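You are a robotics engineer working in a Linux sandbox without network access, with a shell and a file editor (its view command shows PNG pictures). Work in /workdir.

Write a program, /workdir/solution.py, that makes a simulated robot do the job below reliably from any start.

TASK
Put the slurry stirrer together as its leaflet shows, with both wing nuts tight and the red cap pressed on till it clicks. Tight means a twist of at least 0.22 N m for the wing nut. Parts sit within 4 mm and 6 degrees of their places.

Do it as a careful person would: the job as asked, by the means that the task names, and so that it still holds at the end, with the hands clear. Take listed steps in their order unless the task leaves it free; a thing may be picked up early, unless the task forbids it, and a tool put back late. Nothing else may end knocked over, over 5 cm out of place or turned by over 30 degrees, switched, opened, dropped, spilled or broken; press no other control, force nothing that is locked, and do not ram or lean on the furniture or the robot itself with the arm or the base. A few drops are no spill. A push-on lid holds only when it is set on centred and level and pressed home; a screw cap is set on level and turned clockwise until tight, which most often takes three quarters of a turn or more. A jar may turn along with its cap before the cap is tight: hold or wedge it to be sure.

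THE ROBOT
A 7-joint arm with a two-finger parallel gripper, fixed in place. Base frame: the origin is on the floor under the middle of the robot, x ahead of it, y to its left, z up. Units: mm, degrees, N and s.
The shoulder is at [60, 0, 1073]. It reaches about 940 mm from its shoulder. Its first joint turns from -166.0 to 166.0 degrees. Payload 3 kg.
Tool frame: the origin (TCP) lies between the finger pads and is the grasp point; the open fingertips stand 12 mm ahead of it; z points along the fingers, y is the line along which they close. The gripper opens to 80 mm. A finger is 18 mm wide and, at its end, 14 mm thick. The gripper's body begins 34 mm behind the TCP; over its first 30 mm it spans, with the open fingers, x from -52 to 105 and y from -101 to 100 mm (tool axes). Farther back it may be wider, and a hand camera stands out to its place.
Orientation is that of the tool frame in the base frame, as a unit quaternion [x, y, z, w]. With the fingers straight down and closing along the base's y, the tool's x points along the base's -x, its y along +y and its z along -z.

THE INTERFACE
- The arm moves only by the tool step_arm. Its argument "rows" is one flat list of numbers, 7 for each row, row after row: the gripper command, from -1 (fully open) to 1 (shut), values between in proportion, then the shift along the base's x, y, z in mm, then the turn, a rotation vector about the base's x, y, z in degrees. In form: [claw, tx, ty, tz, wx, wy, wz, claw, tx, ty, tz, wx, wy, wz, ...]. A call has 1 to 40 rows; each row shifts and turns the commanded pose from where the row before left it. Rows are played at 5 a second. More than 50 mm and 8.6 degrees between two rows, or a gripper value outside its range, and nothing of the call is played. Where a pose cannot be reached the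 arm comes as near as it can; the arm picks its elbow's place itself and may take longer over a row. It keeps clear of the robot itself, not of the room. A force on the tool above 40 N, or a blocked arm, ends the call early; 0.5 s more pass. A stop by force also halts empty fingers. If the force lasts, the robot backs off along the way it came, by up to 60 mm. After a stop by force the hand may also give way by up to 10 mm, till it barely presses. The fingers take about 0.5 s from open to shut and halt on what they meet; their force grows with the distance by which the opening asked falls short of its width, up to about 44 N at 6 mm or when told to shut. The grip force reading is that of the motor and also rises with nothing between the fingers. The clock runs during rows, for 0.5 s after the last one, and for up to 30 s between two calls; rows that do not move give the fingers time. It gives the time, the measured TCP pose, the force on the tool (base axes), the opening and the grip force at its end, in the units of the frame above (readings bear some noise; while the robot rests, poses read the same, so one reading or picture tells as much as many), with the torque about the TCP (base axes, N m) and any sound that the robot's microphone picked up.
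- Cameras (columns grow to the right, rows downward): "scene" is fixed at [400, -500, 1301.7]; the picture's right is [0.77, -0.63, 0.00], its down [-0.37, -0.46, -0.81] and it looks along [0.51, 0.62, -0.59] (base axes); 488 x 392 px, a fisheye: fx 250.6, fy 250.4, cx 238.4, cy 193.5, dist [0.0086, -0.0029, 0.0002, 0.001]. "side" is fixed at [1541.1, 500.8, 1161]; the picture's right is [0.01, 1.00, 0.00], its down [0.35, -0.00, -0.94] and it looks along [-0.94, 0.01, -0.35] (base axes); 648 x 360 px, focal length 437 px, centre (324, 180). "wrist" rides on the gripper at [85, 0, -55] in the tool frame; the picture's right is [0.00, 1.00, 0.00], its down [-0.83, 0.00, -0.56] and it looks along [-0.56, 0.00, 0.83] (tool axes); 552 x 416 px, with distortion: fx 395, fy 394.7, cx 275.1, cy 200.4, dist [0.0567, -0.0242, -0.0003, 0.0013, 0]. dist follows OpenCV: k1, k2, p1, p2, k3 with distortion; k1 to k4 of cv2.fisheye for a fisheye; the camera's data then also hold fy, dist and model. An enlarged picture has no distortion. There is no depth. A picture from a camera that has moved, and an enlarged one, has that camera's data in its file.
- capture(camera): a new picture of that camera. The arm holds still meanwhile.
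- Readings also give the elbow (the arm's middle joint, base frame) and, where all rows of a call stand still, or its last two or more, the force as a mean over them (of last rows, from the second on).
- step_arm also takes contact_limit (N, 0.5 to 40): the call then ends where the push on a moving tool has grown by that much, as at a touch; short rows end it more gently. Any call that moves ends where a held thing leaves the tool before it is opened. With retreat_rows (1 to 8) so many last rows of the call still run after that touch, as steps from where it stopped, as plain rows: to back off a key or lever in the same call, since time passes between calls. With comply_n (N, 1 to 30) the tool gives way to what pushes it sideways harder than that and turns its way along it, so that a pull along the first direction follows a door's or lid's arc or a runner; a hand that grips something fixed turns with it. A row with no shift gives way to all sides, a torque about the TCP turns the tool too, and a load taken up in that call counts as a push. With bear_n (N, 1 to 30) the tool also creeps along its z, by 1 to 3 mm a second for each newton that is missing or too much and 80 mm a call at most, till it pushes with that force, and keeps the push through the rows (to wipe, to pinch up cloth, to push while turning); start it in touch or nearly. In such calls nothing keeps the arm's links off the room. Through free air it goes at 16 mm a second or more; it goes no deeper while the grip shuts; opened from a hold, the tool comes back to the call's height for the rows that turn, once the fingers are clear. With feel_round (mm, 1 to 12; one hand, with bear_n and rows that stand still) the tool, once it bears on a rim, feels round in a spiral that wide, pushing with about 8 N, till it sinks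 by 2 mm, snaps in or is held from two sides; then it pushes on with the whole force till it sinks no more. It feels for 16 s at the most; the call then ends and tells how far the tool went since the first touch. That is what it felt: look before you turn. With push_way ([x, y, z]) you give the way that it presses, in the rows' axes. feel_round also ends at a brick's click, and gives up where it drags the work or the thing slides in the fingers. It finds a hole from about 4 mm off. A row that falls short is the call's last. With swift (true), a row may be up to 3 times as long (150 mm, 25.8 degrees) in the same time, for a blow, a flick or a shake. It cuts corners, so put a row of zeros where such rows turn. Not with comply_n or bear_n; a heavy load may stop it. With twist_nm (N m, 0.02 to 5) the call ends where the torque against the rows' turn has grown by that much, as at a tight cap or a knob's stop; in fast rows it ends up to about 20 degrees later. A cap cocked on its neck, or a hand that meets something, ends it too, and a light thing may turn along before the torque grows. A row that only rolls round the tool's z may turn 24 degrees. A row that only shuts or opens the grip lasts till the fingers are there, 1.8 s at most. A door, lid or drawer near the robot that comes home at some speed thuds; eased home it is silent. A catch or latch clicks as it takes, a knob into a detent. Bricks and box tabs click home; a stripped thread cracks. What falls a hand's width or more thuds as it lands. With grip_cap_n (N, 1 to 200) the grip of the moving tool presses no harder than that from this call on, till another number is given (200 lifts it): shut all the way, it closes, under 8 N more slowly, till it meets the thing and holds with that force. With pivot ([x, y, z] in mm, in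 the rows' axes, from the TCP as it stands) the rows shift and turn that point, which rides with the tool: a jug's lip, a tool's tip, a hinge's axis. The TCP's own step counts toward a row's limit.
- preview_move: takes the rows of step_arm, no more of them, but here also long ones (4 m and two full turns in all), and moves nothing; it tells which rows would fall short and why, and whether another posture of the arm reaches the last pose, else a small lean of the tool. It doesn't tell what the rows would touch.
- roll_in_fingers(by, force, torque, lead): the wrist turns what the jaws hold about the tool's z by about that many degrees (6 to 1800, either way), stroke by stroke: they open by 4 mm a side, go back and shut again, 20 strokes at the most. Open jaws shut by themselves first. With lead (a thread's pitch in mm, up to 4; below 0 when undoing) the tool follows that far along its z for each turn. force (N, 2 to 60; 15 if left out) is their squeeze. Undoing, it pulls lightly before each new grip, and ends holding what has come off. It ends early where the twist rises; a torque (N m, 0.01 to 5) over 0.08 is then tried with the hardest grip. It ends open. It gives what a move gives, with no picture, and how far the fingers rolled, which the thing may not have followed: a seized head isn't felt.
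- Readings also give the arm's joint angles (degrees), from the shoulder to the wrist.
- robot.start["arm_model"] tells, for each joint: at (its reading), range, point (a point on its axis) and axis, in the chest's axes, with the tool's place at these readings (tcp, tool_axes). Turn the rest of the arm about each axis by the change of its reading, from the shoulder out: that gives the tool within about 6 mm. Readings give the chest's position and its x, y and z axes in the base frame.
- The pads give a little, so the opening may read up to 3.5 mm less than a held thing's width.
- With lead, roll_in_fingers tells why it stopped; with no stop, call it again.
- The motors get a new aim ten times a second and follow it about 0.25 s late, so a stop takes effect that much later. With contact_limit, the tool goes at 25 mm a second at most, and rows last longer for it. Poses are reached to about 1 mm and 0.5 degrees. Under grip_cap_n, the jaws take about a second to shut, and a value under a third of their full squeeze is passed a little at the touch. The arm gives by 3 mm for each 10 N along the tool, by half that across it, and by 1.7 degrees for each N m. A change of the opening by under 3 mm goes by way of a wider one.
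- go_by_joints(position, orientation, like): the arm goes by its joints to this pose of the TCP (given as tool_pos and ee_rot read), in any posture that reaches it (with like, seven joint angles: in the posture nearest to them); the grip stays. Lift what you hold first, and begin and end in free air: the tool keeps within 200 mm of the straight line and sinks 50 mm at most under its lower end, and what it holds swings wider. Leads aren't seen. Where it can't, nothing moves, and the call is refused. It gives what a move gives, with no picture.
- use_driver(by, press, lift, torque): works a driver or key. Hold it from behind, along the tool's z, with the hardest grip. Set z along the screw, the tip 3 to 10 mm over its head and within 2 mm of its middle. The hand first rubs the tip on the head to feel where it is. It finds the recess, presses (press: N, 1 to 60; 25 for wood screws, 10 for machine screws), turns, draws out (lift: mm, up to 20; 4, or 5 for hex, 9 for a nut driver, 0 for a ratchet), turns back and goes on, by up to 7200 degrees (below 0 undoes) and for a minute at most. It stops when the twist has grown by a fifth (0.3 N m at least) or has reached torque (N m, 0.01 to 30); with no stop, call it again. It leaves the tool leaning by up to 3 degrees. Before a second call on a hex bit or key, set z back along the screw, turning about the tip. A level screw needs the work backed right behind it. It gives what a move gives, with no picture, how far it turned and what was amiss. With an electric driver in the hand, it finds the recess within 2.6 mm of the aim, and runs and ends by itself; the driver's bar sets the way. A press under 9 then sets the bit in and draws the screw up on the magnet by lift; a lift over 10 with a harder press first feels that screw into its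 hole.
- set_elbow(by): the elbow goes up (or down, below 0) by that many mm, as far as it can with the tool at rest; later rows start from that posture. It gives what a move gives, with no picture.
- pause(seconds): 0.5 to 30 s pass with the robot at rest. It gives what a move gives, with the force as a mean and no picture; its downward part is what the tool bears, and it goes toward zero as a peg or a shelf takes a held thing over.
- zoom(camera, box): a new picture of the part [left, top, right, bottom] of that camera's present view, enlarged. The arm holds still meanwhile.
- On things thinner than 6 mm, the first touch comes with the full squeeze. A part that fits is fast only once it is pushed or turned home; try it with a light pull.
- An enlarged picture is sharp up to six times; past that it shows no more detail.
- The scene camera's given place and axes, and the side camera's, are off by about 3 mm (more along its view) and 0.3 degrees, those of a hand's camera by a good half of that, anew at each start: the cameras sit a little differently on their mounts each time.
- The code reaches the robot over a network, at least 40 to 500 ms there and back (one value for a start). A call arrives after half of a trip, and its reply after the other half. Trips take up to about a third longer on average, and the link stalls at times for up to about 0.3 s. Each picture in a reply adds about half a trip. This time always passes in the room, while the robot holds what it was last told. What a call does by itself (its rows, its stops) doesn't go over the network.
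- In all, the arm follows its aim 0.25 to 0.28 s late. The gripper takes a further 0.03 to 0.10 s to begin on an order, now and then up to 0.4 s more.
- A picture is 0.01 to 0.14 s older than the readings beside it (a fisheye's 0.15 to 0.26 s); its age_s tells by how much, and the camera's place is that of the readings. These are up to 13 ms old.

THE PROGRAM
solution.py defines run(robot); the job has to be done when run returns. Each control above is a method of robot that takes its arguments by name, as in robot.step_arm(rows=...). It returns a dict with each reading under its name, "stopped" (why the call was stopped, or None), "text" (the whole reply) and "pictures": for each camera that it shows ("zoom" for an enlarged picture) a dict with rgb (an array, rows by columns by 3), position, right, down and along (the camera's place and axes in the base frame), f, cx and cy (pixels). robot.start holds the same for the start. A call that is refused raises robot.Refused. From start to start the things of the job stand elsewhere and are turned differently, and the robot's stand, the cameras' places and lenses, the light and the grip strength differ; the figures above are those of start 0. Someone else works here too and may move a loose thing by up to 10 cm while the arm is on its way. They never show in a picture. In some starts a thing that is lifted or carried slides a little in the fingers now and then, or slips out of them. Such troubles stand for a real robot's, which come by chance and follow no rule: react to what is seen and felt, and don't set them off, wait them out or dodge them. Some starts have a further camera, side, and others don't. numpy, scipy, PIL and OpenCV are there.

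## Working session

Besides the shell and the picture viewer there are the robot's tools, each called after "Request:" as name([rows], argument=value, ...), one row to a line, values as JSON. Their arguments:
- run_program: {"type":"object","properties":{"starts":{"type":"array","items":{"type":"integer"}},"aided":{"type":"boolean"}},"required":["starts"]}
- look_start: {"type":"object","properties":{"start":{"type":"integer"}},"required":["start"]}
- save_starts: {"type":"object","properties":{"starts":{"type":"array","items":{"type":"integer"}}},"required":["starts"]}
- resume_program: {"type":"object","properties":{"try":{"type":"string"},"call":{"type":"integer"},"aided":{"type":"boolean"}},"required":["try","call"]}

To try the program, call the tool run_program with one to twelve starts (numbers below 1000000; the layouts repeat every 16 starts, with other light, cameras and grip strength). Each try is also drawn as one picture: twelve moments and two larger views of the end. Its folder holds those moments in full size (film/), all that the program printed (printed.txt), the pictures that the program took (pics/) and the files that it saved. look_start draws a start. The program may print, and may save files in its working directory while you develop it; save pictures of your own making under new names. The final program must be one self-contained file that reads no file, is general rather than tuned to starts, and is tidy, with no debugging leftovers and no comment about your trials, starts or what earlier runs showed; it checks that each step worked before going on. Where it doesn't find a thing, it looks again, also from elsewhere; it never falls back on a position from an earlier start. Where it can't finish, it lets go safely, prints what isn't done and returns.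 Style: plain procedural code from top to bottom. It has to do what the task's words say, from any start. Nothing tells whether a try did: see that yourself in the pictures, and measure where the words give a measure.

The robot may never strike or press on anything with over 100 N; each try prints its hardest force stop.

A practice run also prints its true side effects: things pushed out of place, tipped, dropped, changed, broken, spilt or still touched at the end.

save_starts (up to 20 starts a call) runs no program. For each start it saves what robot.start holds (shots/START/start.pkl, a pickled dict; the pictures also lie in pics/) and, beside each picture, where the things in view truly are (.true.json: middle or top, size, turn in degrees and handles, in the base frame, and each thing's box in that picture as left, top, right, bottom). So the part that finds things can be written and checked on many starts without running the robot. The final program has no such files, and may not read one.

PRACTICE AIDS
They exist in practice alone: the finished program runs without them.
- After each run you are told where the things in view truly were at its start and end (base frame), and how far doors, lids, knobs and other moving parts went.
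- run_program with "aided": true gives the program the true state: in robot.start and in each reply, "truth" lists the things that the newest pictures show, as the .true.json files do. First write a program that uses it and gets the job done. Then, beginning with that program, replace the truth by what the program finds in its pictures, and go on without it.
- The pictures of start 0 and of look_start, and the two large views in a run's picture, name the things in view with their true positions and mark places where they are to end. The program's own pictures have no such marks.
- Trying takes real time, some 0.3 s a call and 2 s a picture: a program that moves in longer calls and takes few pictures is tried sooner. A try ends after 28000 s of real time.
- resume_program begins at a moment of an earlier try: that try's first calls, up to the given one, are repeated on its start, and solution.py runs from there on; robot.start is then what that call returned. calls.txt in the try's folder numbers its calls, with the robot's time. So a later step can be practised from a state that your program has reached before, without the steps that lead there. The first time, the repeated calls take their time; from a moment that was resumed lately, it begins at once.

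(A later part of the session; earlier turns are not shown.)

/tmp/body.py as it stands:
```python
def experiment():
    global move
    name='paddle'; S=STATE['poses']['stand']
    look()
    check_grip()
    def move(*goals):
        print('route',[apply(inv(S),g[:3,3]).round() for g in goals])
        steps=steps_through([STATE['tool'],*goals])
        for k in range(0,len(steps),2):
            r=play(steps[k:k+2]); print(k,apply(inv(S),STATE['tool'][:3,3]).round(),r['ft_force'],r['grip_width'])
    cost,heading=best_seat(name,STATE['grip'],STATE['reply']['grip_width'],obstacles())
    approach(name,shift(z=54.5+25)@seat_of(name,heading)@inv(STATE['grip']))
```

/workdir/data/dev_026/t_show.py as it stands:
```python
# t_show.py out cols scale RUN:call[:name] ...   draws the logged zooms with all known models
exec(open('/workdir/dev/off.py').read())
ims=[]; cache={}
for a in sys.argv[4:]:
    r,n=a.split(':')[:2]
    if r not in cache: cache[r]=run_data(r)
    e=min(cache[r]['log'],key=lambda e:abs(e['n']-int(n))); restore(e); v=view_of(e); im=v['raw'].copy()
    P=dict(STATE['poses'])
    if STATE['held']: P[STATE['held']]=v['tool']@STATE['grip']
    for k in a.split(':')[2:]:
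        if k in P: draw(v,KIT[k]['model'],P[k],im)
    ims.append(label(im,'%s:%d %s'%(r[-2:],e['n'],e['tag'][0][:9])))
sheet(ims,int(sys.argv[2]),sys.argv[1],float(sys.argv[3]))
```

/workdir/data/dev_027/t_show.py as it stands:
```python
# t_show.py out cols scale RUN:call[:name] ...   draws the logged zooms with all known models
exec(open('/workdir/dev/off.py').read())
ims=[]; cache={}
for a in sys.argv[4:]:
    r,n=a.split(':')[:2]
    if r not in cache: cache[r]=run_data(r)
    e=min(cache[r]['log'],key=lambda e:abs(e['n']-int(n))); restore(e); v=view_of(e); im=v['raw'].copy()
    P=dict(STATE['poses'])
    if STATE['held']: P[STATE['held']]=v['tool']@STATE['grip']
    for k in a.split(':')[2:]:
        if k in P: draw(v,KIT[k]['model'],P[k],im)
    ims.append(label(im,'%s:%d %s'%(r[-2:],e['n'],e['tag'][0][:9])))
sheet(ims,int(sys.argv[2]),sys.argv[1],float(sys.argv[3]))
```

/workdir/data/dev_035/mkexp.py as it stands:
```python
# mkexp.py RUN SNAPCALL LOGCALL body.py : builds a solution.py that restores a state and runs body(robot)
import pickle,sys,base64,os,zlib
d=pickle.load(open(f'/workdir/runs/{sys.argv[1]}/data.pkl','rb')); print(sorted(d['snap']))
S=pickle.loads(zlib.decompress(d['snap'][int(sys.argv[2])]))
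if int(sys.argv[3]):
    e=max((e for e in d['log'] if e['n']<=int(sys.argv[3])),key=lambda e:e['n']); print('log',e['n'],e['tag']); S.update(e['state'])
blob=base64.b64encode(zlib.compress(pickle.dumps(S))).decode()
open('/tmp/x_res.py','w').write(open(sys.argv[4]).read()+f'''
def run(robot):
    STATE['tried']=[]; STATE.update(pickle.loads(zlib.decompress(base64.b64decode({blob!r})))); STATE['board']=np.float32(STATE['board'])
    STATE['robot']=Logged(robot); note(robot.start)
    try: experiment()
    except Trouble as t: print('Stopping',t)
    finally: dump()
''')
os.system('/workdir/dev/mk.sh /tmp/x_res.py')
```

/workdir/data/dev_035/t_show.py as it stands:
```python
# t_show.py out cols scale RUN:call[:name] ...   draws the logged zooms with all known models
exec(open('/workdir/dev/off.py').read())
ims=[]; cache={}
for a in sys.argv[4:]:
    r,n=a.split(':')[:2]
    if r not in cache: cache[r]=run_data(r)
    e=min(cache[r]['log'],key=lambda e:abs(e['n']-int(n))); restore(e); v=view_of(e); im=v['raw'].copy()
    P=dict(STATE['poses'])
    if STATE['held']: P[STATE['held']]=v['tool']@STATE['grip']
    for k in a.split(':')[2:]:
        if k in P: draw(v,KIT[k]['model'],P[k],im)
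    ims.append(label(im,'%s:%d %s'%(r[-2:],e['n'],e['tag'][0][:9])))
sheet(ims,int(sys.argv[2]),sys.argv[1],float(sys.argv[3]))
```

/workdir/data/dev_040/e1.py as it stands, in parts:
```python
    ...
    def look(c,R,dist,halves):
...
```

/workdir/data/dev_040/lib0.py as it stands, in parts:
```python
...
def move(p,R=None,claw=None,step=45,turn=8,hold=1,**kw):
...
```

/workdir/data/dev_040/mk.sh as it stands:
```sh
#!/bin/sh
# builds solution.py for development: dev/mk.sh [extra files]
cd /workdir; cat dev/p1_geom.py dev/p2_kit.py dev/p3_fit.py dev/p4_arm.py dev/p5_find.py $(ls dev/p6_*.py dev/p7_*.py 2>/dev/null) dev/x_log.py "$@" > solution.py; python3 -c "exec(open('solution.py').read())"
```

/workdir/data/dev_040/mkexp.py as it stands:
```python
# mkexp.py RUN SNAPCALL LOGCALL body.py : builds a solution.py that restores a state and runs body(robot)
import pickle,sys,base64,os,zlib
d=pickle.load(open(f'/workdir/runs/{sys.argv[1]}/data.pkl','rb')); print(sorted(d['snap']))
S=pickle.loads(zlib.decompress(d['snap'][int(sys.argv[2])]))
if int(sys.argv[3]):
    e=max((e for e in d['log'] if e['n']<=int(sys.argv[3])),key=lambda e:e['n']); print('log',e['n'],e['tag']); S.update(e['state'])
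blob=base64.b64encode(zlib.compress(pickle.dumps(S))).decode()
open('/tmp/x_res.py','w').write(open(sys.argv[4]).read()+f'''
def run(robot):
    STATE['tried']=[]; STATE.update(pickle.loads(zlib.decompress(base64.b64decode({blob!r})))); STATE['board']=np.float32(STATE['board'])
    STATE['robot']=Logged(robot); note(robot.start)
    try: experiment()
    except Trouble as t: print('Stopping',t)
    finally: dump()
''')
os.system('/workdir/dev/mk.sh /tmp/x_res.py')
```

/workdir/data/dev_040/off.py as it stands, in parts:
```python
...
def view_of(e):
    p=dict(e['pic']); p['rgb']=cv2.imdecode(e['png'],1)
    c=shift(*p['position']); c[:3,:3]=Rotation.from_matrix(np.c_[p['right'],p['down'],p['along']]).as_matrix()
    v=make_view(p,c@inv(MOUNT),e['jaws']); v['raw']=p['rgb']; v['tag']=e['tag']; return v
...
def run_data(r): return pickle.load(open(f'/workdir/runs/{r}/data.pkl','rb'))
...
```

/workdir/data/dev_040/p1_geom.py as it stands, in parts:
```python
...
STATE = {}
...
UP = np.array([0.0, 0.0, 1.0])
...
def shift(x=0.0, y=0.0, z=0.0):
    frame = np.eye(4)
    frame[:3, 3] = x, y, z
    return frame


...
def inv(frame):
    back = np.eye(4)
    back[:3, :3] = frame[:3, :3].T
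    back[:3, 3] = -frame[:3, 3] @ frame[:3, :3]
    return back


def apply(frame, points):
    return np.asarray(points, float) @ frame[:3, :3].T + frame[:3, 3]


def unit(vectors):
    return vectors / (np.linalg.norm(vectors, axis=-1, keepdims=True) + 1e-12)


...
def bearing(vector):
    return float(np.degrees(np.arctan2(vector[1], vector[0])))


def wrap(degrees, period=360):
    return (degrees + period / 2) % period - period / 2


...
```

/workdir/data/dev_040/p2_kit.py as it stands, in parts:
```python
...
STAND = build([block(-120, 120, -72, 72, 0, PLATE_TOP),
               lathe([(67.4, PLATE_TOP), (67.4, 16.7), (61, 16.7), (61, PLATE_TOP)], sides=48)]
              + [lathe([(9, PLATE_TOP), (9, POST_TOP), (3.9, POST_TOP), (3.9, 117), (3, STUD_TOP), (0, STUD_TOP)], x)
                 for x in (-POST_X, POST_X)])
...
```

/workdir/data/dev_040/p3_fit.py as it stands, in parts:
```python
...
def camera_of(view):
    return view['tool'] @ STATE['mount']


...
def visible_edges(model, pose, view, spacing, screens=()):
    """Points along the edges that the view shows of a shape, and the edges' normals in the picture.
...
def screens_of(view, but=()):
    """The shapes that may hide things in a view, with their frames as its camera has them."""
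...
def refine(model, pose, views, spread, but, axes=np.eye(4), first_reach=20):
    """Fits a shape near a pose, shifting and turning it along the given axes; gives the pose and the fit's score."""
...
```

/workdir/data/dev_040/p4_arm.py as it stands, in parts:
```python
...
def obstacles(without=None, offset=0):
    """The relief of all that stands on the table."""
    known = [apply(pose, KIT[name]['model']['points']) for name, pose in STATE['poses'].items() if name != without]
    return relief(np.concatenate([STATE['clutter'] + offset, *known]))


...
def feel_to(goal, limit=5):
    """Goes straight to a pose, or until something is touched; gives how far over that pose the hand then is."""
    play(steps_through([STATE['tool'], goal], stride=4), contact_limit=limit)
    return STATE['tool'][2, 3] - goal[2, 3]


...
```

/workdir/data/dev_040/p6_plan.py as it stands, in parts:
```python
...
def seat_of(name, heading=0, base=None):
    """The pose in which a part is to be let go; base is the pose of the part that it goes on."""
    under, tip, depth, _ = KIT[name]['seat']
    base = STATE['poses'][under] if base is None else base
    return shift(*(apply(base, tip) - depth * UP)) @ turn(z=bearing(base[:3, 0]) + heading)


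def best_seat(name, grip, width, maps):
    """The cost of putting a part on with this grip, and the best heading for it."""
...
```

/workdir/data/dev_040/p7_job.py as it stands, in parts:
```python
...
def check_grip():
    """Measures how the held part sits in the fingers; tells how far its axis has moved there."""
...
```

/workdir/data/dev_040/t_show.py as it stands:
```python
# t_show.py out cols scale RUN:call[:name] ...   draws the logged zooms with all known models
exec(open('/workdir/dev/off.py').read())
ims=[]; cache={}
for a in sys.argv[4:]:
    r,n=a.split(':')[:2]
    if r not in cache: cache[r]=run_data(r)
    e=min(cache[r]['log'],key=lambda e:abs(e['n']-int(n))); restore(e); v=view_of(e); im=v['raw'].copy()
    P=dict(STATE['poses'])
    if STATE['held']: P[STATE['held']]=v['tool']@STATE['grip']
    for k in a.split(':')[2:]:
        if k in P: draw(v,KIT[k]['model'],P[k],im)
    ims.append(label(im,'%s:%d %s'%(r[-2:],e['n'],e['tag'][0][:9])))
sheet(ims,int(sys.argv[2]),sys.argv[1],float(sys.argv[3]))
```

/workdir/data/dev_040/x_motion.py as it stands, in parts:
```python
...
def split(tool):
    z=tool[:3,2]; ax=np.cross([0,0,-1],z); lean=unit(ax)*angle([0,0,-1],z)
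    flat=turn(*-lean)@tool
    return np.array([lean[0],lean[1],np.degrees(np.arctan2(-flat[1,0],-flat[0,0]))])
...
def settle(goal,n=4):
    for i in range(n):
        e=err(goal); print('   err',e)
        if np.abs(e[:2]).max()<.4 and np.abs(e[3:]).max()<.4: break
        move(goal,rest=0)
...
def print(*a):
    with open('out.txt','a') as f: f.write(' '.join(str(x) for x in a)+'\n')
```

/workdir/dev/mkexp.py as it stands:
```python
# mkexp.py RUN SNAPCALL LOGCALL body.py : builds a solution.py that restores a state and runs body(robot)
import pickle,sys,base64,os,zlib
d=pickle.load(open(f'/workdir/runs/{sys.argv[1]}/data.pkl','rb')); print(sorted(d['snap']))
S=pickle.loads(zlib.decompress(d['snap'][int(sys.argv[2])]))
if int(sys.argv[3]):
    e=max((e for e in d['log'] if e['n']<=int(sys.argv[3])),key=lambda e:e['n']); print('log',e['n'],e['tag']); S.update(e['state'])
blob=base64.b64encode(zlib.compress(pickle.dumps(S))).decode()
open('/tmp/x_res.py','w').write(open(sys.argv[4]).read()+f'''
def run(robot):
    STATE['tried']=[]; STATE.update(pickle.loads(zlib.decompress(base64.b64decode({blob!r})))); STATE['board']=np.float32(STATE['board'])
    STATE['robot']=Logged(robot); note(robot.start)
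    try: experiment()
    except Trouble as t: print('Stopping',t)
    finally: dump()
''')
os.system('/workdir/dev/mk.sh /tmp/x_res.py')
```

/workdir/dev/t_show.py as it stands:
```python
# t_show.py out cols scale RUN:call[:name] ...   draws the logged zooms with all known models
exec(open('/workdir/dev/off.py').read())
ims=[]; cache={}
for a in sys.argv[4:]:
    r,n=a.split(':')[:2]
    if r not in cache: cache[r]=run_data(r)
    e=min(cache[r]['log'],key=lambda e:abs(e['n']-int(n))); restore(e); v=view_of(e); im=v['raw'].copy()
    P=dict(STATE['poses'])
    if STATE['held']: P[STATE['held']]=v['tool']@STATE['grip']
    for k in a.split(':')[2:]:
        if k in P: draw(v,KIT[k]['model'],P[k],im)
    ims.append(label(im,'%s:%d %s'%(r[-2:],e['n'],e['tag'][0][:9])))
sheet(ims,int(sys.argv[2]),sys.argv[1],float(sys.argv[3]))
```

```bash
cd /workdir && for r in runs/03[5-9]* runs/041*; do f=$(ls $r/out.txt 2>/dev/null); [ -n "$f" ] && { echo "== $r"; grep -E "bar (hold|insert|base|in hand|inspected)|The bar" $f | sed 's/  */ /g' | cut -c1-150 | head -12; }; done 2>/dev/null | head -150
```

```text
== runs/035_start100
 194 390 bar hold 38 [-91. 0. 15.] cost 54.42 doubt 0 pick [ -4. -6. 137.] place [ -5. -5. 135.] at [ 0. -0. 97.] tilt 0
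 206 421 bar in hand [ 1.32 -0.2 -1.36 -0.36 1.08 0.02] score 0.52
 208 428 The bar: it slipped out of the fingers.
 217 441 bar inspected at [ 1.59 3.1 100.33] tilt 1.15 yaw -1.11 score 0.13
 249 505 The bar: there is no room to take hold of it.
 257 528 bar inspected at [-0.97 3.83 99.93] tilt 0.71 yaw -0.12 score 0.14
 289 589 The bar: there is no room to take hold of it.
 297 612 bar inspected at [ 1.98 3.47 100.6 ] tilt 0.88 yaw -0.84 score 0.15
 329 674 The bar: there is no room to take hold of it.
 337 697 bar inspected at [-1.08 3.75 99.92] tilt 0.71 yaw -0.42 score 0.13
 369 759 The bar: there is no room to take hold of it.
== runs/035_start103
== runs/035_start108
 200 339 bar hold 38 [-36. -1. 14.] cost 32.78 doubt 0 pick [ 7. 0. 137.] place [ 2. 9. 135.] at [ 0. -0. 97.] tilt 0
 211 364 bar in hand [1.04 0.31 2.2 0.24 1.65 0.53] score 0.64
 214 368 bar in hand [-2.39 -2.09 1.32 9.73 -1.79 -1.83] score 0.70
 216 371 bar in hand [ 0.03 0.03 -0.13 -0.23 -0.03 0.01] score 0.69
 222 379 bar insert [0. 0.] short -0.92 off [-0.32 -0.12 -0.92 0.15 -0. 0.08] [-0.1, -0.1, 0.4]
 232 392 bar inspected at [-0.17 0.49 96.73] tilt 0.57 yaw -179.95 score 0.78
== runs/035_start98
 141 248 bar hold 38 [-91. -0. 17.] cost 52.97 doubt 0 pick [ -6. -4. 137.] place [ -5. -5. 135.] at [-0. -0. 97.] tilt 0
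 153 276 bar in hand [ 0.55 -0.16 -0.71 0.32 0.74 0.01] score 0.67
 156 281 bar in hand [-0.23 -0.07 0.07 0.41 0.01 0.05] score 0.73
 162 289 bar insert [0. 0.] short 20.33 off [ 0.07 0.58 20.33 -0.27 -0.25 -0.29] [0.5, -0.4, 0.2]
 164 291 bar insert [1.6 0. ] short 20.03 off [ 0.77 0.28 20.03 -0.32 0.27 -0.06] [-0.3, -1.0, 0.8]
 166 294 bar insert [-1.6 0. ] short 1.03 off [-1.03 -0.82 1.03 0.16 -0.03 0.38] [1.6, -0.2, -0.7]
 176 308 bar inspected at [-0.6 -0.69 96.68] tilt 0.62 yaw -0.01 score 0.76
== runs/036_start103
== runs/037_start100
 8 519 bar inspected at [-0.67 3.96 99.84] tilt 0.60 yaw -0.15 score 0.12
 49 621 The bar: it lay too tight to be grasped, and was dragged aside.
 58 637 bar inspected at [ 1.37 3.52 100.38] tilt 1.53 yaw -1.15 score 0.16
 91 697 bar hold 38 [91. 0. 17.] cost 45.69 doubt 0 pick [ -6. -4. 140.] place [ -5. -5. 135.] at [ 0. -0. 97.] tilt 0
 103 736 bar in hand [ 0.68 0.53 -1.27 0.52 0.82 -0.08] score 0.62
 106 742 bar in hand [-0.12 -0.14 0.17 0.64 -0.1 0.03] score 0.69
 112 750 bar insert [0. 0.] short 19.78 off [-0.36 -0.12 19.78 0.16 0.12 0.1 ] [0.0, -1.0, -0.5]
 114 753 bar insert [1.6 0. ] short 19.38 off [ 0.64 -0.42 19.38 -0.18 -0.12 -0. ] [-0.7, -1.1, -0.3]
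 116 756 bar insert [-1.6 0. ] short 19.88 off [ 0.14 0.18 19.88 -0.18 -0.12 -0. ] [1.7, -2.5, 0.2]
 118 758 bar insert [0.8 1.39] short 21.08 off [ 1.24 1.18 21.08 0.07 0.13 -0.41] [1.9, -1.8, 0.4]
 120 762 bar insert [-0.8 -1.39] short 6.38 off [-1.56 -1.22 6.38 0.14 -0.25 0.12] [3.3, 1.1, -1.1]
 122 764 bar insert [-0.8 1.39] short 2.68 off [-0.76 0.08 2.68 -0.51 0.27 -0.03] [1.1, -3.5, -1.4]
== runs/038_start103
== runs/039_start103
 227 1042 bar hold 38 [91. -0. 16.] cost 54.76 doubt 0 pick [ -4. -6. 137.] place [ -5. -5. 135.] at [-0. 0. 97.] tilt 0
 238 1073 bar in hand [ 1.24 0.4 -0.91 -0.61 0.68 -0.3 ] score 0.65
 241 1079 bar in hand [-0.08 0.08 0.05 -0.54 0. -0.07] score 0.77
 247 1089 bar insert [0. 0.] short 0.39 off [ 0.49 -0.59 0.39 -0.18 -0.31 0.09] [0.4, 0.4, 0.8]
 257 1105 bar inspected at [-0.04 -0.12 96.57] tilt 0.36 yaw 179.95 score 0.78
== runs/041_start205
 144 239 bar hold 38 [-91. -0. 16.] cost 54.75 doubt 0 pick [ -6. -5. 137.] place [ -5. -5. 135.] at [-0. -0. 97.] tilt 0
 155 264 bar in hand [ 0.92 0.08 -0.23 0.76 0.28 -0.04] score 0.64
 158 269 bar in hand [-0.14 -0.14 0.01 0.57 0.11 0.02] score 0.80
 162 274 bar insert [0. 0.] short 21.04 off [ 0.56 0.39 21.04 -0.28 0.03 -0.06] [-0.4, -1.0, 0.3]
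 164 277 bar insert [1.6 0. ] short -0.16 off [ 0.76 -0.21 -0.16 -0.26 -0.23 -0.05] [-1.2, -1.3, 1.6]
 174 290 bar inspected at [ 0.15 0.94 96.51] tilt 0.90 yaw -0.04 score 0.73
== runs/041_start210
 256 460 bar hold 38 [-91. -0. 16.] cost 55.56 doubt 0 pick [ -6. -4. 137.] place [ -5. -5. 135.] at [ 0. -0. 97.] tilt 0
 268 487 bar in hand [ 1.21 0.41 -0.18 0.64 0.44 -0.13] score 0.68
 271 492 bar in hand [-0.13 -0.11 0.03 0.64 0.01 0.06] score 0.74
 277 499 bar insert [0. 0.] short 22.21 off [-0.41 1.61 22.21 -0.31 -0.09 -0.01] [0.0, -1.0, -0.1]
 279 502 bar insert [1.6 0. ] short -0.29 off [ 1.19 -0.49 -0.29 -0.01 0.03 -0.01] [-0.5, 0.0, 1.3]
 289 516 bar inspected at [ 0.38 0.51 96.79] tilt 0.47 yaw -0.09 score 0.71
```

```bash
cd /workdir && for f in runs/0[23]*/out.txt runs/041*/out.txt; do grep -E "bar hold" $f | head -1 | sed "s|^|$(dirname $f | cut -d/ -f2) |; s/  */ /g" | cut -c1-130; done; ls runs/040_start205 runs/040_start205/film
```

```text
020_start7 147 249 bar hold 38 [92. 0. 14.] cost 52.60 doubt 0 pick [-11. -10. 137.] place [-11. -11. 135.] at [ 0. -0. 97.] tilt 
021_start32 144 319 bar hold 38 [91. -0. 16.] cost 61.98 doubt 0 pick [ -4. -6. 137.] place [ 5. 5. -45.] at [ 0. -0. 97.] tilt 0
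021_start33 145 254 bar hold 38 [91. 0. 16.] cost 55.40 doubt 0 pick [-7. 2. 92.] place [-7. -0. 90.] at [-0. -0. 97.] tilt 0
021_start35 144 263 bar hold 38 [-91. -0. 16.] cost 57.16 doubt 0 pick [-5. 6. 47.] place [-5. 5. 45.] at [-0. -0. 97.] tilt 0
021_start37 152 293 bar hold 38 [90. -0. 15.] cost 57.91 doubt 0 pick [ 1. -0. 137.] place [ 0. -0. -45.] at [-0. -0. 97.] tilt 0
021_start41 191 321 bar hold 38 [36. 0. 15.] cost 31.38 doubt 0 pick [ -4. -6. 152.] place [ -5. -5. 135.] at [ 0. -0. 97.] tilt 0
021_start42 142 249 bar hold 38 [90. -0. 15.] cost 51.01 doubt 0 pick [ 1. -0. 137.] place [ -0. 0. 135.] at [ 0. -0. 97.] tilt 0
021_start43 148 271 bar hold 38 [ 0. -0. 14.] cost 31.98 doubt 0 pick [ -0. -0. 118.] place [ -0. 0. 135.] at [-0. 0. 97.] tilt 0
021_start46 155 288 bar hold 38 [90. 0. 16.] cost 42.64 doubt 0 pick [ 1. -2. 115.] place [ -0. 0. 135.] at [-0. -0. 97.] tilt 0
026_start32 147 326 bar hold 38 [91. -0. 16.] cost 59.83 doubt 0 pick [ -4. -6. 137.] place [ 5. 5. -45.] at [ 0. -0. 97.] tilt 0
026_start33 199 368 bar hold 38 [91. 0. 17.] cost 55.71 doubt 0 pick [-7. 1. 92.] place [-7. -0. 90.] at [ 0. -0. 97.] tilt 0
026_start37 150 292 bar hold 38 [91. -0. 16.] cost 56.59 doubt 0 pick [ -5. -6. 137.] place [ 5. 5. -45.] at [ 0. -0. 97.] tilt 0
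026_start42 145 258 bar hold 38 [-91. 0. 15.] cost 55.98 doubt 0 pick [ -4. -6. 137.] place [ -5. -5. 135.] at [ 0. -0. 97.] tilt 
027_start34 151 246 bar hold 38 [91. 0. 16.] cost 55.54 doubt 0 pick [ -6. -4. 137.] place [ -5. -5. 135.] at [ 0. -0. 97.] tilt 0
027_start36 180 343 bar hold 38 [91. 0. 14.] cost 52.95 doubt 0 pick [ -5. -4. 136.] place [ -5. -5. 135.] at [-0. -0. 97.] tilt 0
027_start38 146 274 bar hold 38 [91. 0. 17.] cost 54.37 doubt 0 pick [ -7. -4. 137.] place [ -5. -5. 135.] at [-0. -0. 97.] tilt 0
027_start40 221 442 bar hold 38 [-90. 1. 21.] cost 45.50 doubt 0 pick [ 2. 6. 71.] place [-0. 0. 90.] at [ 0. 0. 97.] tilt 0
029_start44 145 233 bar hold 38 [36. 0. 14.] cost 32.12 doubt 0 pick [ 11. -3. 138.] place [ 5. 5. 135.] at [ 0. -0. 97.] tilt 0
029_start45 155 312 bar hold 38 [-91. -0. 16.] cost 54.96 doubt 0 pick [ -6. -5. 137.] place [ -5. -5. 135.] at [-0. -0. 97.] tilt
029_start47 194 347 bar hold 38 [36. 0. 15.] cost 31.75 doubt 0 pick [ 7. 3. 118.] place [ 5. 5. 135.] at [ 0. -0. 97.] tilt 0
029_start48 154 276 bar hold 38 [91. 0. 14.] cost 54.38 doubt 0 pick [ 5. 5. 137.] place [ 5. 5. 135.] at [ 0. -0. 97.] tilt 0
029_start49 151 249 bar hold 38 [91. 0. 16.] cost 55.21 doubt 0 pick [-7. 1. 92.] place [-7. -0. 90.] at [-0. -0. 97.] tilt 0
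029_start56 145 294 bar hold 38 [-90. -0. 14.] cost 37.18 doubt 0 pick [-1. -2. 70.] place [ 0. 0. 90.] at [ 0. 0. 97.] tilt 0
031_start64 147 264 bar hold 38 [-91. 0. 16.] cost 61.10 doubt 0 pick [ -4. -6. 137.] place [ 5. 5. -45.] at [-0. -0. 97.] tilt 0
031_start66 459 932 bar hold 38 [-91. -0. 17.] cost 55.60 doubt 0 pick [ -6. -4. 137.] place [ -5. -5. 135.] at [-0. 0. 97.] tilt 
031_start68 169 325 bar hold 38 [-91. 0. 15.] cost 53.82 doubt 0 pick [ -5. -6. 137.] place [ -5. -5. 135.] at [-0. -0. 97.] tilt 
031_start70 144 243 bar hold 38 [91. 0. 17.] cost 56.86 doubt 0 pick [ -7. -4. 137.] place [ -5. -5. 135.] at [-0. -0. 97.] tilt 0
031_start71 142 227 bar hold 38 [91. 0. 18.] cost 55.09 doubt 0 pick [ 6. 5. 137.] place [ 5. 5. 135.] at [ 0. -0. 97.] tilt 0
032_start80 153 277 bar hold 38 [91. -0. 15.] cost 60.37 doubt 0 pick [ -4. -6. 137.] place [ 5. 5. -45.] at [ 0. -0. 97.] tilt 0
032_start81 146 287 bar hold 38 [91. 0. 16.] cost 55.22 doubt 0 pick [-7. 1. 92.] place [-7. -0. 90.] at [ 0. -0. 97.] tilt 0
032_start83 162 282 bar hold 38 [-91. -0. 16.] cost 57.00 doubt 0 pick [-5. 6. 47.] place [-5. 5. 45.] at [ 0. -0. 97.] tilt 0
032_start85 144 273 bar hold 38 [-91. 0. 16.] cost 62.47 doubt 0 pick [ -4. -6. 137.] place [ 5. 5. -45.] at [-0. -0. 97.] tilt 0
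032_start90 150 291 bar hold 38 [90. -0. 16.] cost 52.06 doubt 0 pick [ 2. -1. 137.] place [ -0. 0. 135.] at [ 0. -0. 97.] tilt 0
032_start94 209 375 bar hold 38 [90. 0. 17.] cost 42.53 doubt 0 pick [ 1. -2. 115.] place [ -0. 0. 135.] at [ 0. -0. 97.] tilt 0
035_start100 194 390 bar hold 38 [-91. 0. 15.] cost 54.42 doubt 0 pick [ -4. -6. 137.] place [ -5. -5. 135.] at [ 0. -0. 97.] tilt
035_start108 200 339 bar hold 38 [-36. -1. 14.] cost 32.78 doubt 0 pick [ 7. 0. 137.] place [ 2. 9. 135.] at [ 0. -0. 97.] tilt 0
035_start98 141 248 bar hold 38 [-91. -0. 17.] cost 52.97 doubt 0 pick [ -6. -4. 137.] place [ -5. -5. 135.] at [-0. -0. 97.] tilt
037_start100 91 697 bar hold 38 [91. 0. 17.] cost 45.69 doubt 0 pick [ -6. -4. 140.] place [ -5. -5. 135.] at [ 0. -0. 97.] tilt 0
039_start103 227 1042 bar hold 38 [91. -0. 16.] cost 54.76 doubt 0 pick [ -4. -6. 137.] place [ -5. -5. 135.] at [-0. 0. 97.] tilt
041_start205 144 239 bar hold 38 [-91. -0. 16.] cost 54.75 doubt 0 pick [ -6. -5. 137.] place [ -5. -5. 135.] at [-0. -0. 97.] til
041_start210 256 460 bar hold 38 [-91. -0. 16.] cost 55.56 doubt 0 pick [ -6. -4. 137.] place [ -5. -5. 135.] at [ 0. -0. 97.] til
runs/040_start205:
calls.txt
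film
film.png
pics
printed.txt
solution.py

runs/040_start205/film:
00_0s.png
01_30s.png
02_49s.png
03_79s.png
04_113s.png
05_145s.png
06_182s.png
07_214s.png
08_275s.png
09_341s.png
10_401s.png
11_496s.png
```

View /workdir/runs/040_start205/film.png

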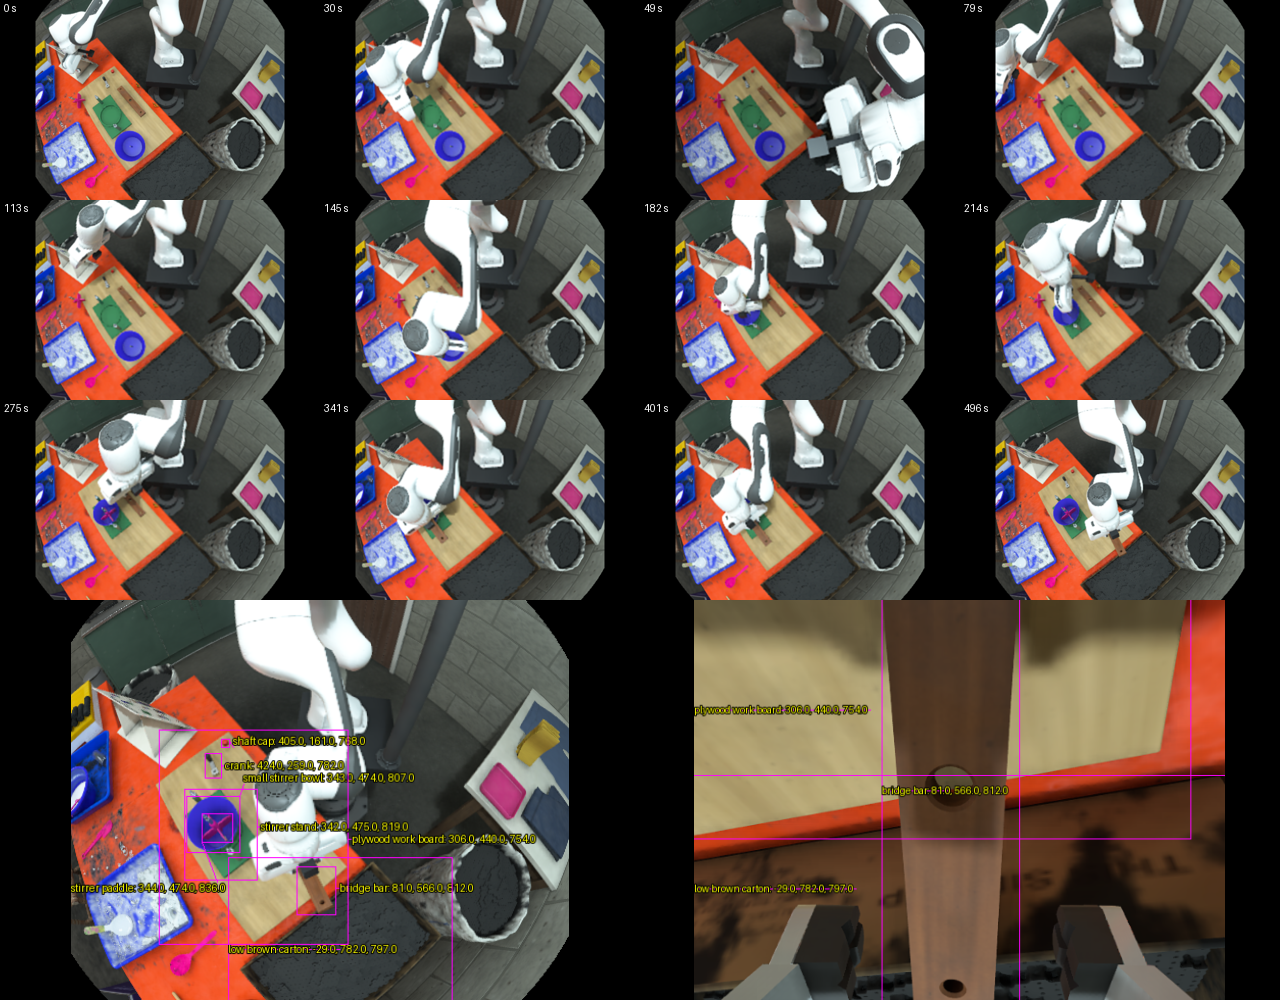

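```bash
cd /workdir && cat > dev/t_bar.py <<'EOF'
exec(open('/workdir/dev/off.py').read())
import glob,re
rows=[]
for f in sorted(glob.glob('/workdir/runs/0[2-9]*/out.txt')):
    r=f.split('/')[-2]
    if r<sys.argv[1] or not os.path.exists(f'/workdir/runs/{r}/data.pkl'): continue
    L=[l for l in open(f) if 'bar insert' in l and ' off ' in l]
    if not L: continue
    d=run_data(r); out=[]
    for l in L[:7]:
        n=int(l.split()[0]); short=float(l.split('short')[1].split()[0]); off=np.array(re.search(r'off \[([^\]]*)\]',l)[1].split(),float)
        e=max((e for e in d['log'] if e['n']<=n),key=lambda e:e['n']); g=e['state']['grip']; S=e['state']['poses']['stand']
        T=view_of(e)['tool']; B=T@g
        ax=np.array(T[:3,0]); ax[2]=0; ax=unit(ax); ay=np.cross(UP,ax)
        holes=apply(B,[[-102,0,0],[102,0,0]])-T[:3,3]; holes=holes[np.argsort(np.linalg.norm(holes,axis=1))]
        dh=off[:3]+np.cross(np.radians(off[3:]),holes)
        out.append('%s(%4.1f,%4.1f|%4.1f)'%('ok' if short<5 else '%2d'%short,dh[0]@ax,dh[0]@ay,dh[1]@ay))
    print(r[:3],r[9:].rjust(3),'far %4d'%(holes[1]@ax),'gyaw %5.2f'%wrap(bearing(g[:3,0]),180),' '.join(out))
EOF
python3 dev/t_bar.py 021; cat dev/x_motion.py | head -30
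```

```text
021  32 far  193 gyaw  0.05 ok(-0.1, 0.0| 0.4)
021  33 far  193 gyaw -0.07 ok( 0.4, 1.2| 1.4)
021  35 far  194 gyaw -0.13 ok( 0.4, 0.7| 0.2)
021  41 far  138 gyaw -0.25 ok( 0.5,-0.4|-0.1)
021  42 far  192 gyaw -0.29 21( 0.2,-0.7|-1.2) ok( 1.0, 0.5| 1.0)
021  43 far  138 gyaw  0.03 ok( 0.1, 0.8| 0.7)
021  46 far -192 gyaw -0.05 ok(-0.7,-0.2|-0.1)
026  32 far  193 gyaw  0.14 ok(-0.0,-0.3|-0.7)
026  33 far  138 gyaw -0.21 ok( 0.5, 0.9| 0.4)
026  37 far  194 gyaw -0.05 ok(-0.1,-0.4|-0.0)
026  42 far  193 gyaw  0.00 21(-1.0,-0.3|-1.0) 20( 1.0, 0.9| 0.1) 19( 0.7,-1.0|-0.4) 22(-2.2, 1.9| 2.5) 20( 0.8,-1.7|-2.4) 22(-2.1, 0.0|-0.3)  7( 1.2,-1.1|-0.9)
027  34 far  193 gyaw -0.23 ok(-0.3,-0.9| 0.2)
027  36 far  194 gyaw -0.15 20( 0.6,-1.1|-0.3) 21( 0.5, 0.9| 0.7) 20( 0.3,-1.0|-1.2) 22(-1.1, 1.8| 1.7) ok( 0.6,-0.4|-0.6)
027  38 far  193 gyaw -0.27 ok(-0.4,-0.3| 0.6)
027  40 far -192 gyaw -0.50  9(-0.2, 0.6| 0.1) ok( 0.1, 0.7| 0.6)
029  44 far -138 gyaw  0.42 22( 0.4, 1.0| 0.7) 14( 1.2, 0.0| 1.0) 11( 0.3,-0.7|-1.5) 10(-0.1, 0.3| 0.6) 10(-0.4,-0.2|-0.5)  7(-0.1, 0.3| 0.8) ok( 0.0,-0.2|-0.8)
029  45 far  193 gyaw  0.03 ok(-0.5,-0.2|-0.0)
029  47 far -138 gyaw -0.25 20( 0.7, 0.5|-0.0) 20( 0.8, 0.3| 0.0)  5( 0.1,-0.4|-0.0)  6( 0.1, 0.1| 0.4) ok(-0.2,-0.3|-0.1)
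029  48 far -192 gyaw -0.12 ok( 0.3, 0.0| 0.6)
029  49 far  193 gyaw -0.11 ok(-0.4,-0.1| 0.4)
029  56 far -192 gyaw -0.28 ok( 0.9, 0.7| 0.9)
031  64 far  192 gyaw  0.06 ok( 0.8, 0.7| 0.9)
031  66 far  172 gyaw -0.39 ok(-0.3, 1.2| 0.5)
031  68 far  193 gyaw -0.04 ok( 0.7, 0.8| 0.6)
031  70 far  193 gyaw -0.08 ok( 0.0,-0.3|-0.6)
031  71 far -193 gyaw  0.34 ok(-1.0,-0.5|-0.2)
032  80 far  194 gyaw -0.04 ok(-0.3,-0.1|-0.8)
032  81 far  193 gyaw  0.04 ok(-0.4,-0.9|-0.9)
032  83 far  192 gyaw -0.19 20( 0.5, 1.0| 0.7) 20( 0.4, 0.7| 0.3) 20( 0.3,-1.0|-0.3) 20( 0.3,-0.7|-1.0) ok(-0.1, 0.9| 0.3)
032  85 far  193 gyaw -0.15 20( 0.1,-0.4|-0.0) 22(-1.5,-1.7|-1.3) ok( 0.9, 1.2| 0.1)
032  90 far  193 gyaw -0.04 19( 0.5,-0.1|-0.2) 20( 0.7, 0.4| 0.2) ok(-0.7,-1.2|-0.5)
032  94 far -191 gyaw -0.12 ok(-0.4,-0.0| 0.1)
035 108 far -140 gyaw  0.45 ok(-0.2,-0.2|-0.5)
035  98 far  193 gyaw  0.05 20(-0.2, 0.5|-0.5) 20( 0.4, 0.6| 0.4) ok(-0.2,-1.3| 0.0)
037 100 far  193 gyaw -0.21 19(-0.2,-0.3| 0.0) 19( 0.8, 0.1| 0.1) 19( 0.0, 0.2| 0.2) 21( 0.0, 1.8| 0.3)  6(-0.2,-1.9|-1.5) ok(-0.5,-0.6|-0.7)
039 103 far  193 gyaw -0.48 ok( 0.9,-0.1| 0.3)
041 205 far  193 gyaw -0.18 21( 0.2, 0.6| 0.4) ok( 0.8, 0.4| 0.2)
041 210 far  193 gyaw -0.57 22(-1.4, 0.8| 0.8) ok( 1.2, 0.5| 0.5)
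import pickle
np.set_printoptions(suppress=True,precision=2)
STATE={}
MOUNT=shift(85,0,-55)@turn(y=-34.2)@turn(z=90)
DOWN=turn(y=180)
LOG=[]
def begin(robot):
    STATE.update(robot=robot,mount=MOUNT.copy(),bias=np.zeros(6),claw=-1.0); note(robot.start)
def note(reply):
    STATE['reply']=reply
    raw=np.eye(4); raw[:3,:3]=Rotation.from_quat(reply['ee_rot']).as_matrix(); raw[:3,3]=reply['tool_pos']
    STATE['raw']=raw; rebias(); return reply
def rebias():
    t=turn(*STATE['bias'][3:])@STATE['raw']; t[:3,3]=STATE['raw'][:3,3]+STATE['bias'][:3]; STATE['tool']=t
def show(tag=''):
    r=STATE['reply']; t=STATE['tool']
    if 'stand' in STATE: t=inv(STATE['stand'])@t
    print(tag,'t',r['time_s'],t[:3,3],split(t),'F',r.get('mean force',r['ft_force']),'T',r['ft_torque'],'w',r['grip_width'],'g',r['gripper_force'],'J',np.round(r['joint angles']),'STOP' if r['stopped'] else '',(r['stopped'] or '')[:90],[l for l in r['text'].split('\n') if not l.startswith('stopped') and l.split(':')[0] not in ('stops so far','time_s','tool_pos','ee_rot','ft_force','mean force','ft_torque','grip_width','gripper_force','joint angles','elbow','chest position','chest axes',"joints allow a turn about the tool's z of",'stopped')])
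def split(tool):
    z=tool[:3,2]; ax=np.cross([0,0,-1],z); lean=unit(ax)*angle([0,0,-1],z)
    flat=turn(*-lean)@tool
    return np.array([lean[0],lean[1],np.degrees(np.arctan2(-flat[1,0],-flat[0,0]))])
def posed(p,lean_yaw): return shift(*p)@turn(lean_yaw[0],lean_yaw[1],0)@turn(z=lean_yaw[2])@DOWN
def unwrapped(tool):
    a=split(tool); mid=np.degrees(np.arctan2(tool[1,3],tool[0,3]-60))+45; a[2]=mid+wrap(a[2]-mid); return a
def play(rows,**kw):
    for i in range(0,len(rows),40):
        r=note(STATE['robot'].step_arm(rows=[float(x) for row in rows[i:i+40] for x in row],**kw))
        if r['stopped']: break
    return r
```

```bash
cd /workdir && cat > /tmp/b1.py <<'EOF'
def experiment():
    import random
    STATE['claw']=1.0; name='bar'; look()
    base=STATE['poses']['stand']
    cost,heading=best_seat(name,STATE['grip'],38,obstacles())
    tool=seat_of(name,heading)@inv(STATE['grip']); hover=shift(z=66.5)@tool
    ax=unit(tool[:3,0]*[1,1,0]); ay=np.cross(UP,ax)
    holes=apply(seat_of(name,heading),[[-102,0,0],[102,0,0]]); holes=holes[np.argsort(np.linalg.norm(holes-tool[:3,3],axis=1))]
    def rel(D):
        dh=apply(D,holes)-holes; return np.array([dh[0]@ax,dh[0]@ay,dh[1]@ay])
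    for side in (0,50,-50,70,-70):
        move(shift(*side*ay)@hover)
        for pts in (STAND['points'],[holes[0]+[0,0,23],holes[0]-[0,0,40]]):
            view=look(apply(base,pts) if len(pts)>2 else pts,15)
            count=len(visible_edges(STAND,inv(camera_of(view))@base,view,5,screens_of(view,['stand']))[0])
            seen,score=refine(STAND,base,[view],(2,2,0.3,0.1,0.1,1),['stand'],first_reach=40)
            print('side',side,count,rel(seen@inv(base)),'score',score)
    move(hover); check_grip()
    tool=seat_of(name,heading)@inv(STATE['grip'])
    move(shift(z=28)@tool)
    for k in range(30):
        o=np.array([random.uniform(-2.2,2.2),random.uniform(-2.2,2.2),0])
        goal=shift(*o)@tool
        settle(shift(z=27)@goal,0.5)
        short=feel_to(shift(z=15)@goal,2)+15
        a=rel(STATE['tool']@inv(tool)); F=STATE['reply']['ft_force']; T=STATE['reply']['ft_torque']; st=bool(STATE['reply']['stopped'])
        look()
        print('probe',st,round(short,1),a,rel(STATE['tool']@inv(tool)),F,T)
        move(shift(z=28-(STATE['tool'][2,3]-tool[2,3]))@STATE['tool'])
    move(hover); check_grip()
EOF
grep -n "" runs/041_start205/calls.txt | sed -n 156,163p | cut -c1-150; python3 dev/mkexp.py 041_start205 144 159 /tmp/b1.py
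```

```text
156:156 266.3 s step_arm
157:157 268.9 s step_arm
158:158 269.0 s zoom
159:159 269.2 s zoom
160:160 270.3 s step_arm
161:161 271.3 s step_arm
162:162 273.6 s step_arm
163:163 274.7 s step_arm
[82, 113, 114, 143, 144, 174, 175, 294, 297, 415, 416, 447, 448, 481]
log 159 ('aim', 'insert', 'put_on', 'fit_part', 'persist')
```

Request:
resume_program(try="041_start205", call=159, aided=true)

```text
start 205: the program ran to its end; ended at 434 s after 190 calls; force stops 0; side effects: stir bridge is still touched; picture: runs/042_start205/film.png
truly, at the start (base frame, mm): small stirrer bowl middle [188.0, 636.0, 795.0], turned -45.0 degrees; stirrer paddle middle [598.0, 415.0, 817.0], turned -76.0 degrees; bridge bar middle [235.0, 370.0, 766.0], turned -43.0 degrees; crank middle [424.0, 260.0, 782.0], turned -55.0 degrees; wing nut middle [83.0, 386.0, 763.0], turned -32.0 degrees; wing nut middle [206.0, 261.0, 763.0], turned -42.0 degrees; shaft cap middle [404.0, 161.0, 768.0], turned -50.0 degrees; stirrer stand middle [342.0, 476.0, 819.0], turned -45.0 degrees; plywood work board middle [306.0, 441.0, 754.0], turned -45.0 degrees; stirrer leaflet middle [776.0, 89.0, 883.0], turned -26.0 degrees; charcoal lump middle [785.0, 455.0, 754.0], turned 135.0 degrees
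truly, at the end (base frame, mm): small stirrer bowl middle [341.0, 477.0, 807.0], turned -22.0 degrees; stirrer paddle middle [341.0, 478.0, 836.0], turned -43.0 degrees; bridge bar middle [340.0, 479.0, 932.0], turned -45.0 degrees; crank middle [424.0, 260.0, 782.0], turned -55.0 degrees; wing nut middle [83.0, 386.0, 763.0], turned -32.0 degrees; wing nut middle [206.0, 261.0, 763.0], turned -42.0 degrees; shaft cap middle [404.0, 161.0, 768.0], turned -50.0 degrees; stirrer stand middle [341.0, 476.0, 819.0], turned -45.0 degrees; plywood work board middle [306.0, 441.0, 754.0], turned -45.0 degrees; pink serving spoon middle [377.0, 844.0, 757.0], turned 53.0 degrees; low brown carton middle [-30.0, 783.0, 797.0], turned 135.0 degrees; shallow starch tray middle [604.0, 766.0, 767.0], turned 130.0 degrees
```

```bash
cd /workdir && grep -v "^ *[0-9]* *[0-9]*    >" runs/042_start205/out.txt | sed 's/  */ /g' | cut -c1-150; python3 dev/t_show.py a.png 3 0.7 042_start205:2:stand:bar 042_start205:3:stand:bar 042_start205:6:stand 042_start205:7:stand 042_start205:9:stand 042_start205:10:stand
```

```text
 3 271 side 0 55 [-0.16 -0.7 -0.42] score 0.82
 4 271 side 0 0 [-0. -0. -0.] score 0.00
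 6 272 side 50 104 [-0.24 -0.74 -0.32] score 0.74
 7 272 side 50 225 [-0.2 -0.62 -0.23] score 0.74
 9 274 side -50 116 [ 0.08 -0.43 -0.61] score 0.69
 10 274 side -50 261 [ 0.01 -0.46 -0.9 ] score 0.71
 12 276 side 70 136 [-0.67 -0.92 -0.39] score 0.72
 13 276 side 70 307 [-0.61 -0.89 -0.31] score 0.70
 15 278 side -70 146 [-0.36 -0.49 -1.04] score 0.68
 16 278 side -70 325 [-0.41 -0.36 -0.96] score 0.70
 18 280 bar in hand [-0.05 -0.02 0.06 0.17 -0.05 0.03] score 0.74
 22 283 probe True 20.60 [-0.6 -2.02 -1.74] [-0.45 -2.13 -1.59] [1.2, -0.4, -0.4] [0.08, 0.01, 0.14]
 29 289 probe True 18.20 [0.08 0.64 0.23] [0.22 0.24 0.25] [0.2, -1.9, -0.4] [0.04, 0.06, -0.01]
 33 293 probe False 14.00 [-0.52 -0.18 -0.14] [-0.44 0.07 -0.31] [0.6, -1.0, -0.7] [0.07, 0.02, -0.03]
 37 296 probe True 18.00 [0.34 0.42 0.05] [ 0.02 0.13 -0.18] [0.2, 0.0, -1.7] [0.01, 0.04, -0.05]
 43 302 probe True 22.50 [ 2. -0.36 -0.68] [ 2.01 0.03 -0.12] [-0.1, 0.2, -0.9] [0.11, 0.05, 0.01]
 47 305 probe True 21.90 [-1.82 -2.43 -2. ] [-1.86 -2.61 -2.17] [1.1, -1.1, 0.2] [0.0, 0.0, 0.04]
 54 312 probe True 20.50 [-1.16 0.44 0.73] [-1.06 0.49 0.51] [0.7, -0.4, -1.4] [0.05, 0.03, -0.01]
 58 315 probe False 14.50 [-0.6 0.22 -0. ] [-0.6 0.19 0.04] [-0.6, -0.6, -0.1] [0.03, 0.04, 0.0]
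 64 321 probe True 19.50 [ 0.71 -1.34 -1.63] [ 0.74 -1.61 -1.57] [0.1, -0.1, -1.2] [0.06, 0.06, 0.01]
 69 325 probe True 21.20 [ 2.65 -0.68 -0.64] [ 2.55 -0.51 -0.57] [-1.0, 0.0, -0.6] [0.09, 0.04, 0.02]
 76 332 probe True 21.00 [-1.11 -2.46 -2.4 ] [-0.8 -2.17 -2.12] [1.0, -0.3, -0.8] [0.07, 0.03, 0.01]
 81 336 probe True 21.80 [-2.13 0.62 0.57] [-2.04 0.35 0.46] [0.9, -0.5, 0.9] [0.05, 0.06, 0.01]
 85 339 probe True 20.20 [-0.26 -1.71 -1.64] [-0.58 -1.34 -1.48] [1.0, 1.0, -0.9] [0.05, 0.05, 0.02]
 92 346 probe True 22.40 [-1.25 2.93 2.76] [-1.44 2.74 2.66] [0.0, 0.5, 0.4] [0.04, 0.04, -0.02]
 99 352 probe True 21.40 [1.04 1.54 1.87] [1.35 1.3 1.23] [-0.3, -0.6, -0.8] [0.06, 0.11, -0.02]
 103 356 probe True 21.10 [0.51 1.42 1.38] [0.16 1.51 1.43] [0.0, 0.6, 0.1] [0.04, 0.02, -0.02]
 110 362 probe True 21.60 [ 2.53 -0.04 0.73] [2.59 0.2 1.22] [-0.3, 0.0, -1.0] [0.06, 0.07, 0.0]
 115 366 probe True 20.50 [-1. 0.51 1.16] [-0.71 0.23 0.96] [0.4, 0.2, 0.3] [-0.06, -0.05, -0.07]
 119 370 probe True 20.00 [ 0.59 -2.41 -2.92] [ 0.37 -2.44 -3.02] [2.2, 0.8, 0.6] [0.07, 0.06, -0.04]
 126 376 probe True 21.80 [-2.71 -1.56 -1.69] [-2.51 -1.53 -1.52] [-0.9, -0.3, 0.7] [0.08, 0.05, -0.05]
 133 383 probe True 19.50 [ 0.37 -1.68 -1.77] [ 0.19 -1.56 -1.45] [0.8, -0.3, 0.8] [0.08, 0.02, -0.02]
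 140 390 probe True 16.50 [-0.17 0.25 0.89] [-0.04 0.21 0.4 ] [-0.3, 0.0, -1.5] [0.07, 0.08, -0.01]
 147 396 probe True 17.10 [1.21 0.11 0.72] [1.1 0.24 0.94] [0.3, -0.3, -1.3] [0.06, 0.09, -0.05]
 154 403 probe True 21.70 [-2.45 -1.08 -0.42] [-2.62 -1.53 -0.93] [-0.6, -1.0, 0.5] [0.05, 0.04, 0.01]
 160 408 probe True 20.10 [-0.68 -1.44 -2.05] [-0.5 -1.16 -1.88] [0.9, -0.3, -0.4] [0.0, 0.02, 0.03]
 167 415 probe True 19.40 [-0.58 0.72 1.75] [-0.37 0.65 1.63] [-0.6, -0.7, 0.6] [0.02, 0.06, 0.0]
 172 419 probe True 21.90 [-0.23 2.72 3.19] [-0.33 2.79 3.48] [0.1, -1.4, 0.4] [0.07, 0.07, 0.03]
 176 423 probe True 20.20 [-1.14 -0.45 -0.16] [-1.11 -0.4 -0.31] [0.2, -1.3, 0.2] [0.04, 0.05, 0.01]
 180 426 probe True 21.60 [-2.95 0.32 -0.16] [-2.94 0.52 0.59] [-0.1, -0.1, -0.4] [0.05, 0.06, -0.02]
 186 431 probe True 20.60 [-0.32 0.96 1.07] [-0.32 0.48 0.41] [-0.4, 0.7, -0.9] [0.09, 0.04, 0.0]
 189 434 bar in hand [-0.37 0.44 -2.29 -0.68 0.86 0.12] score 0.73
```

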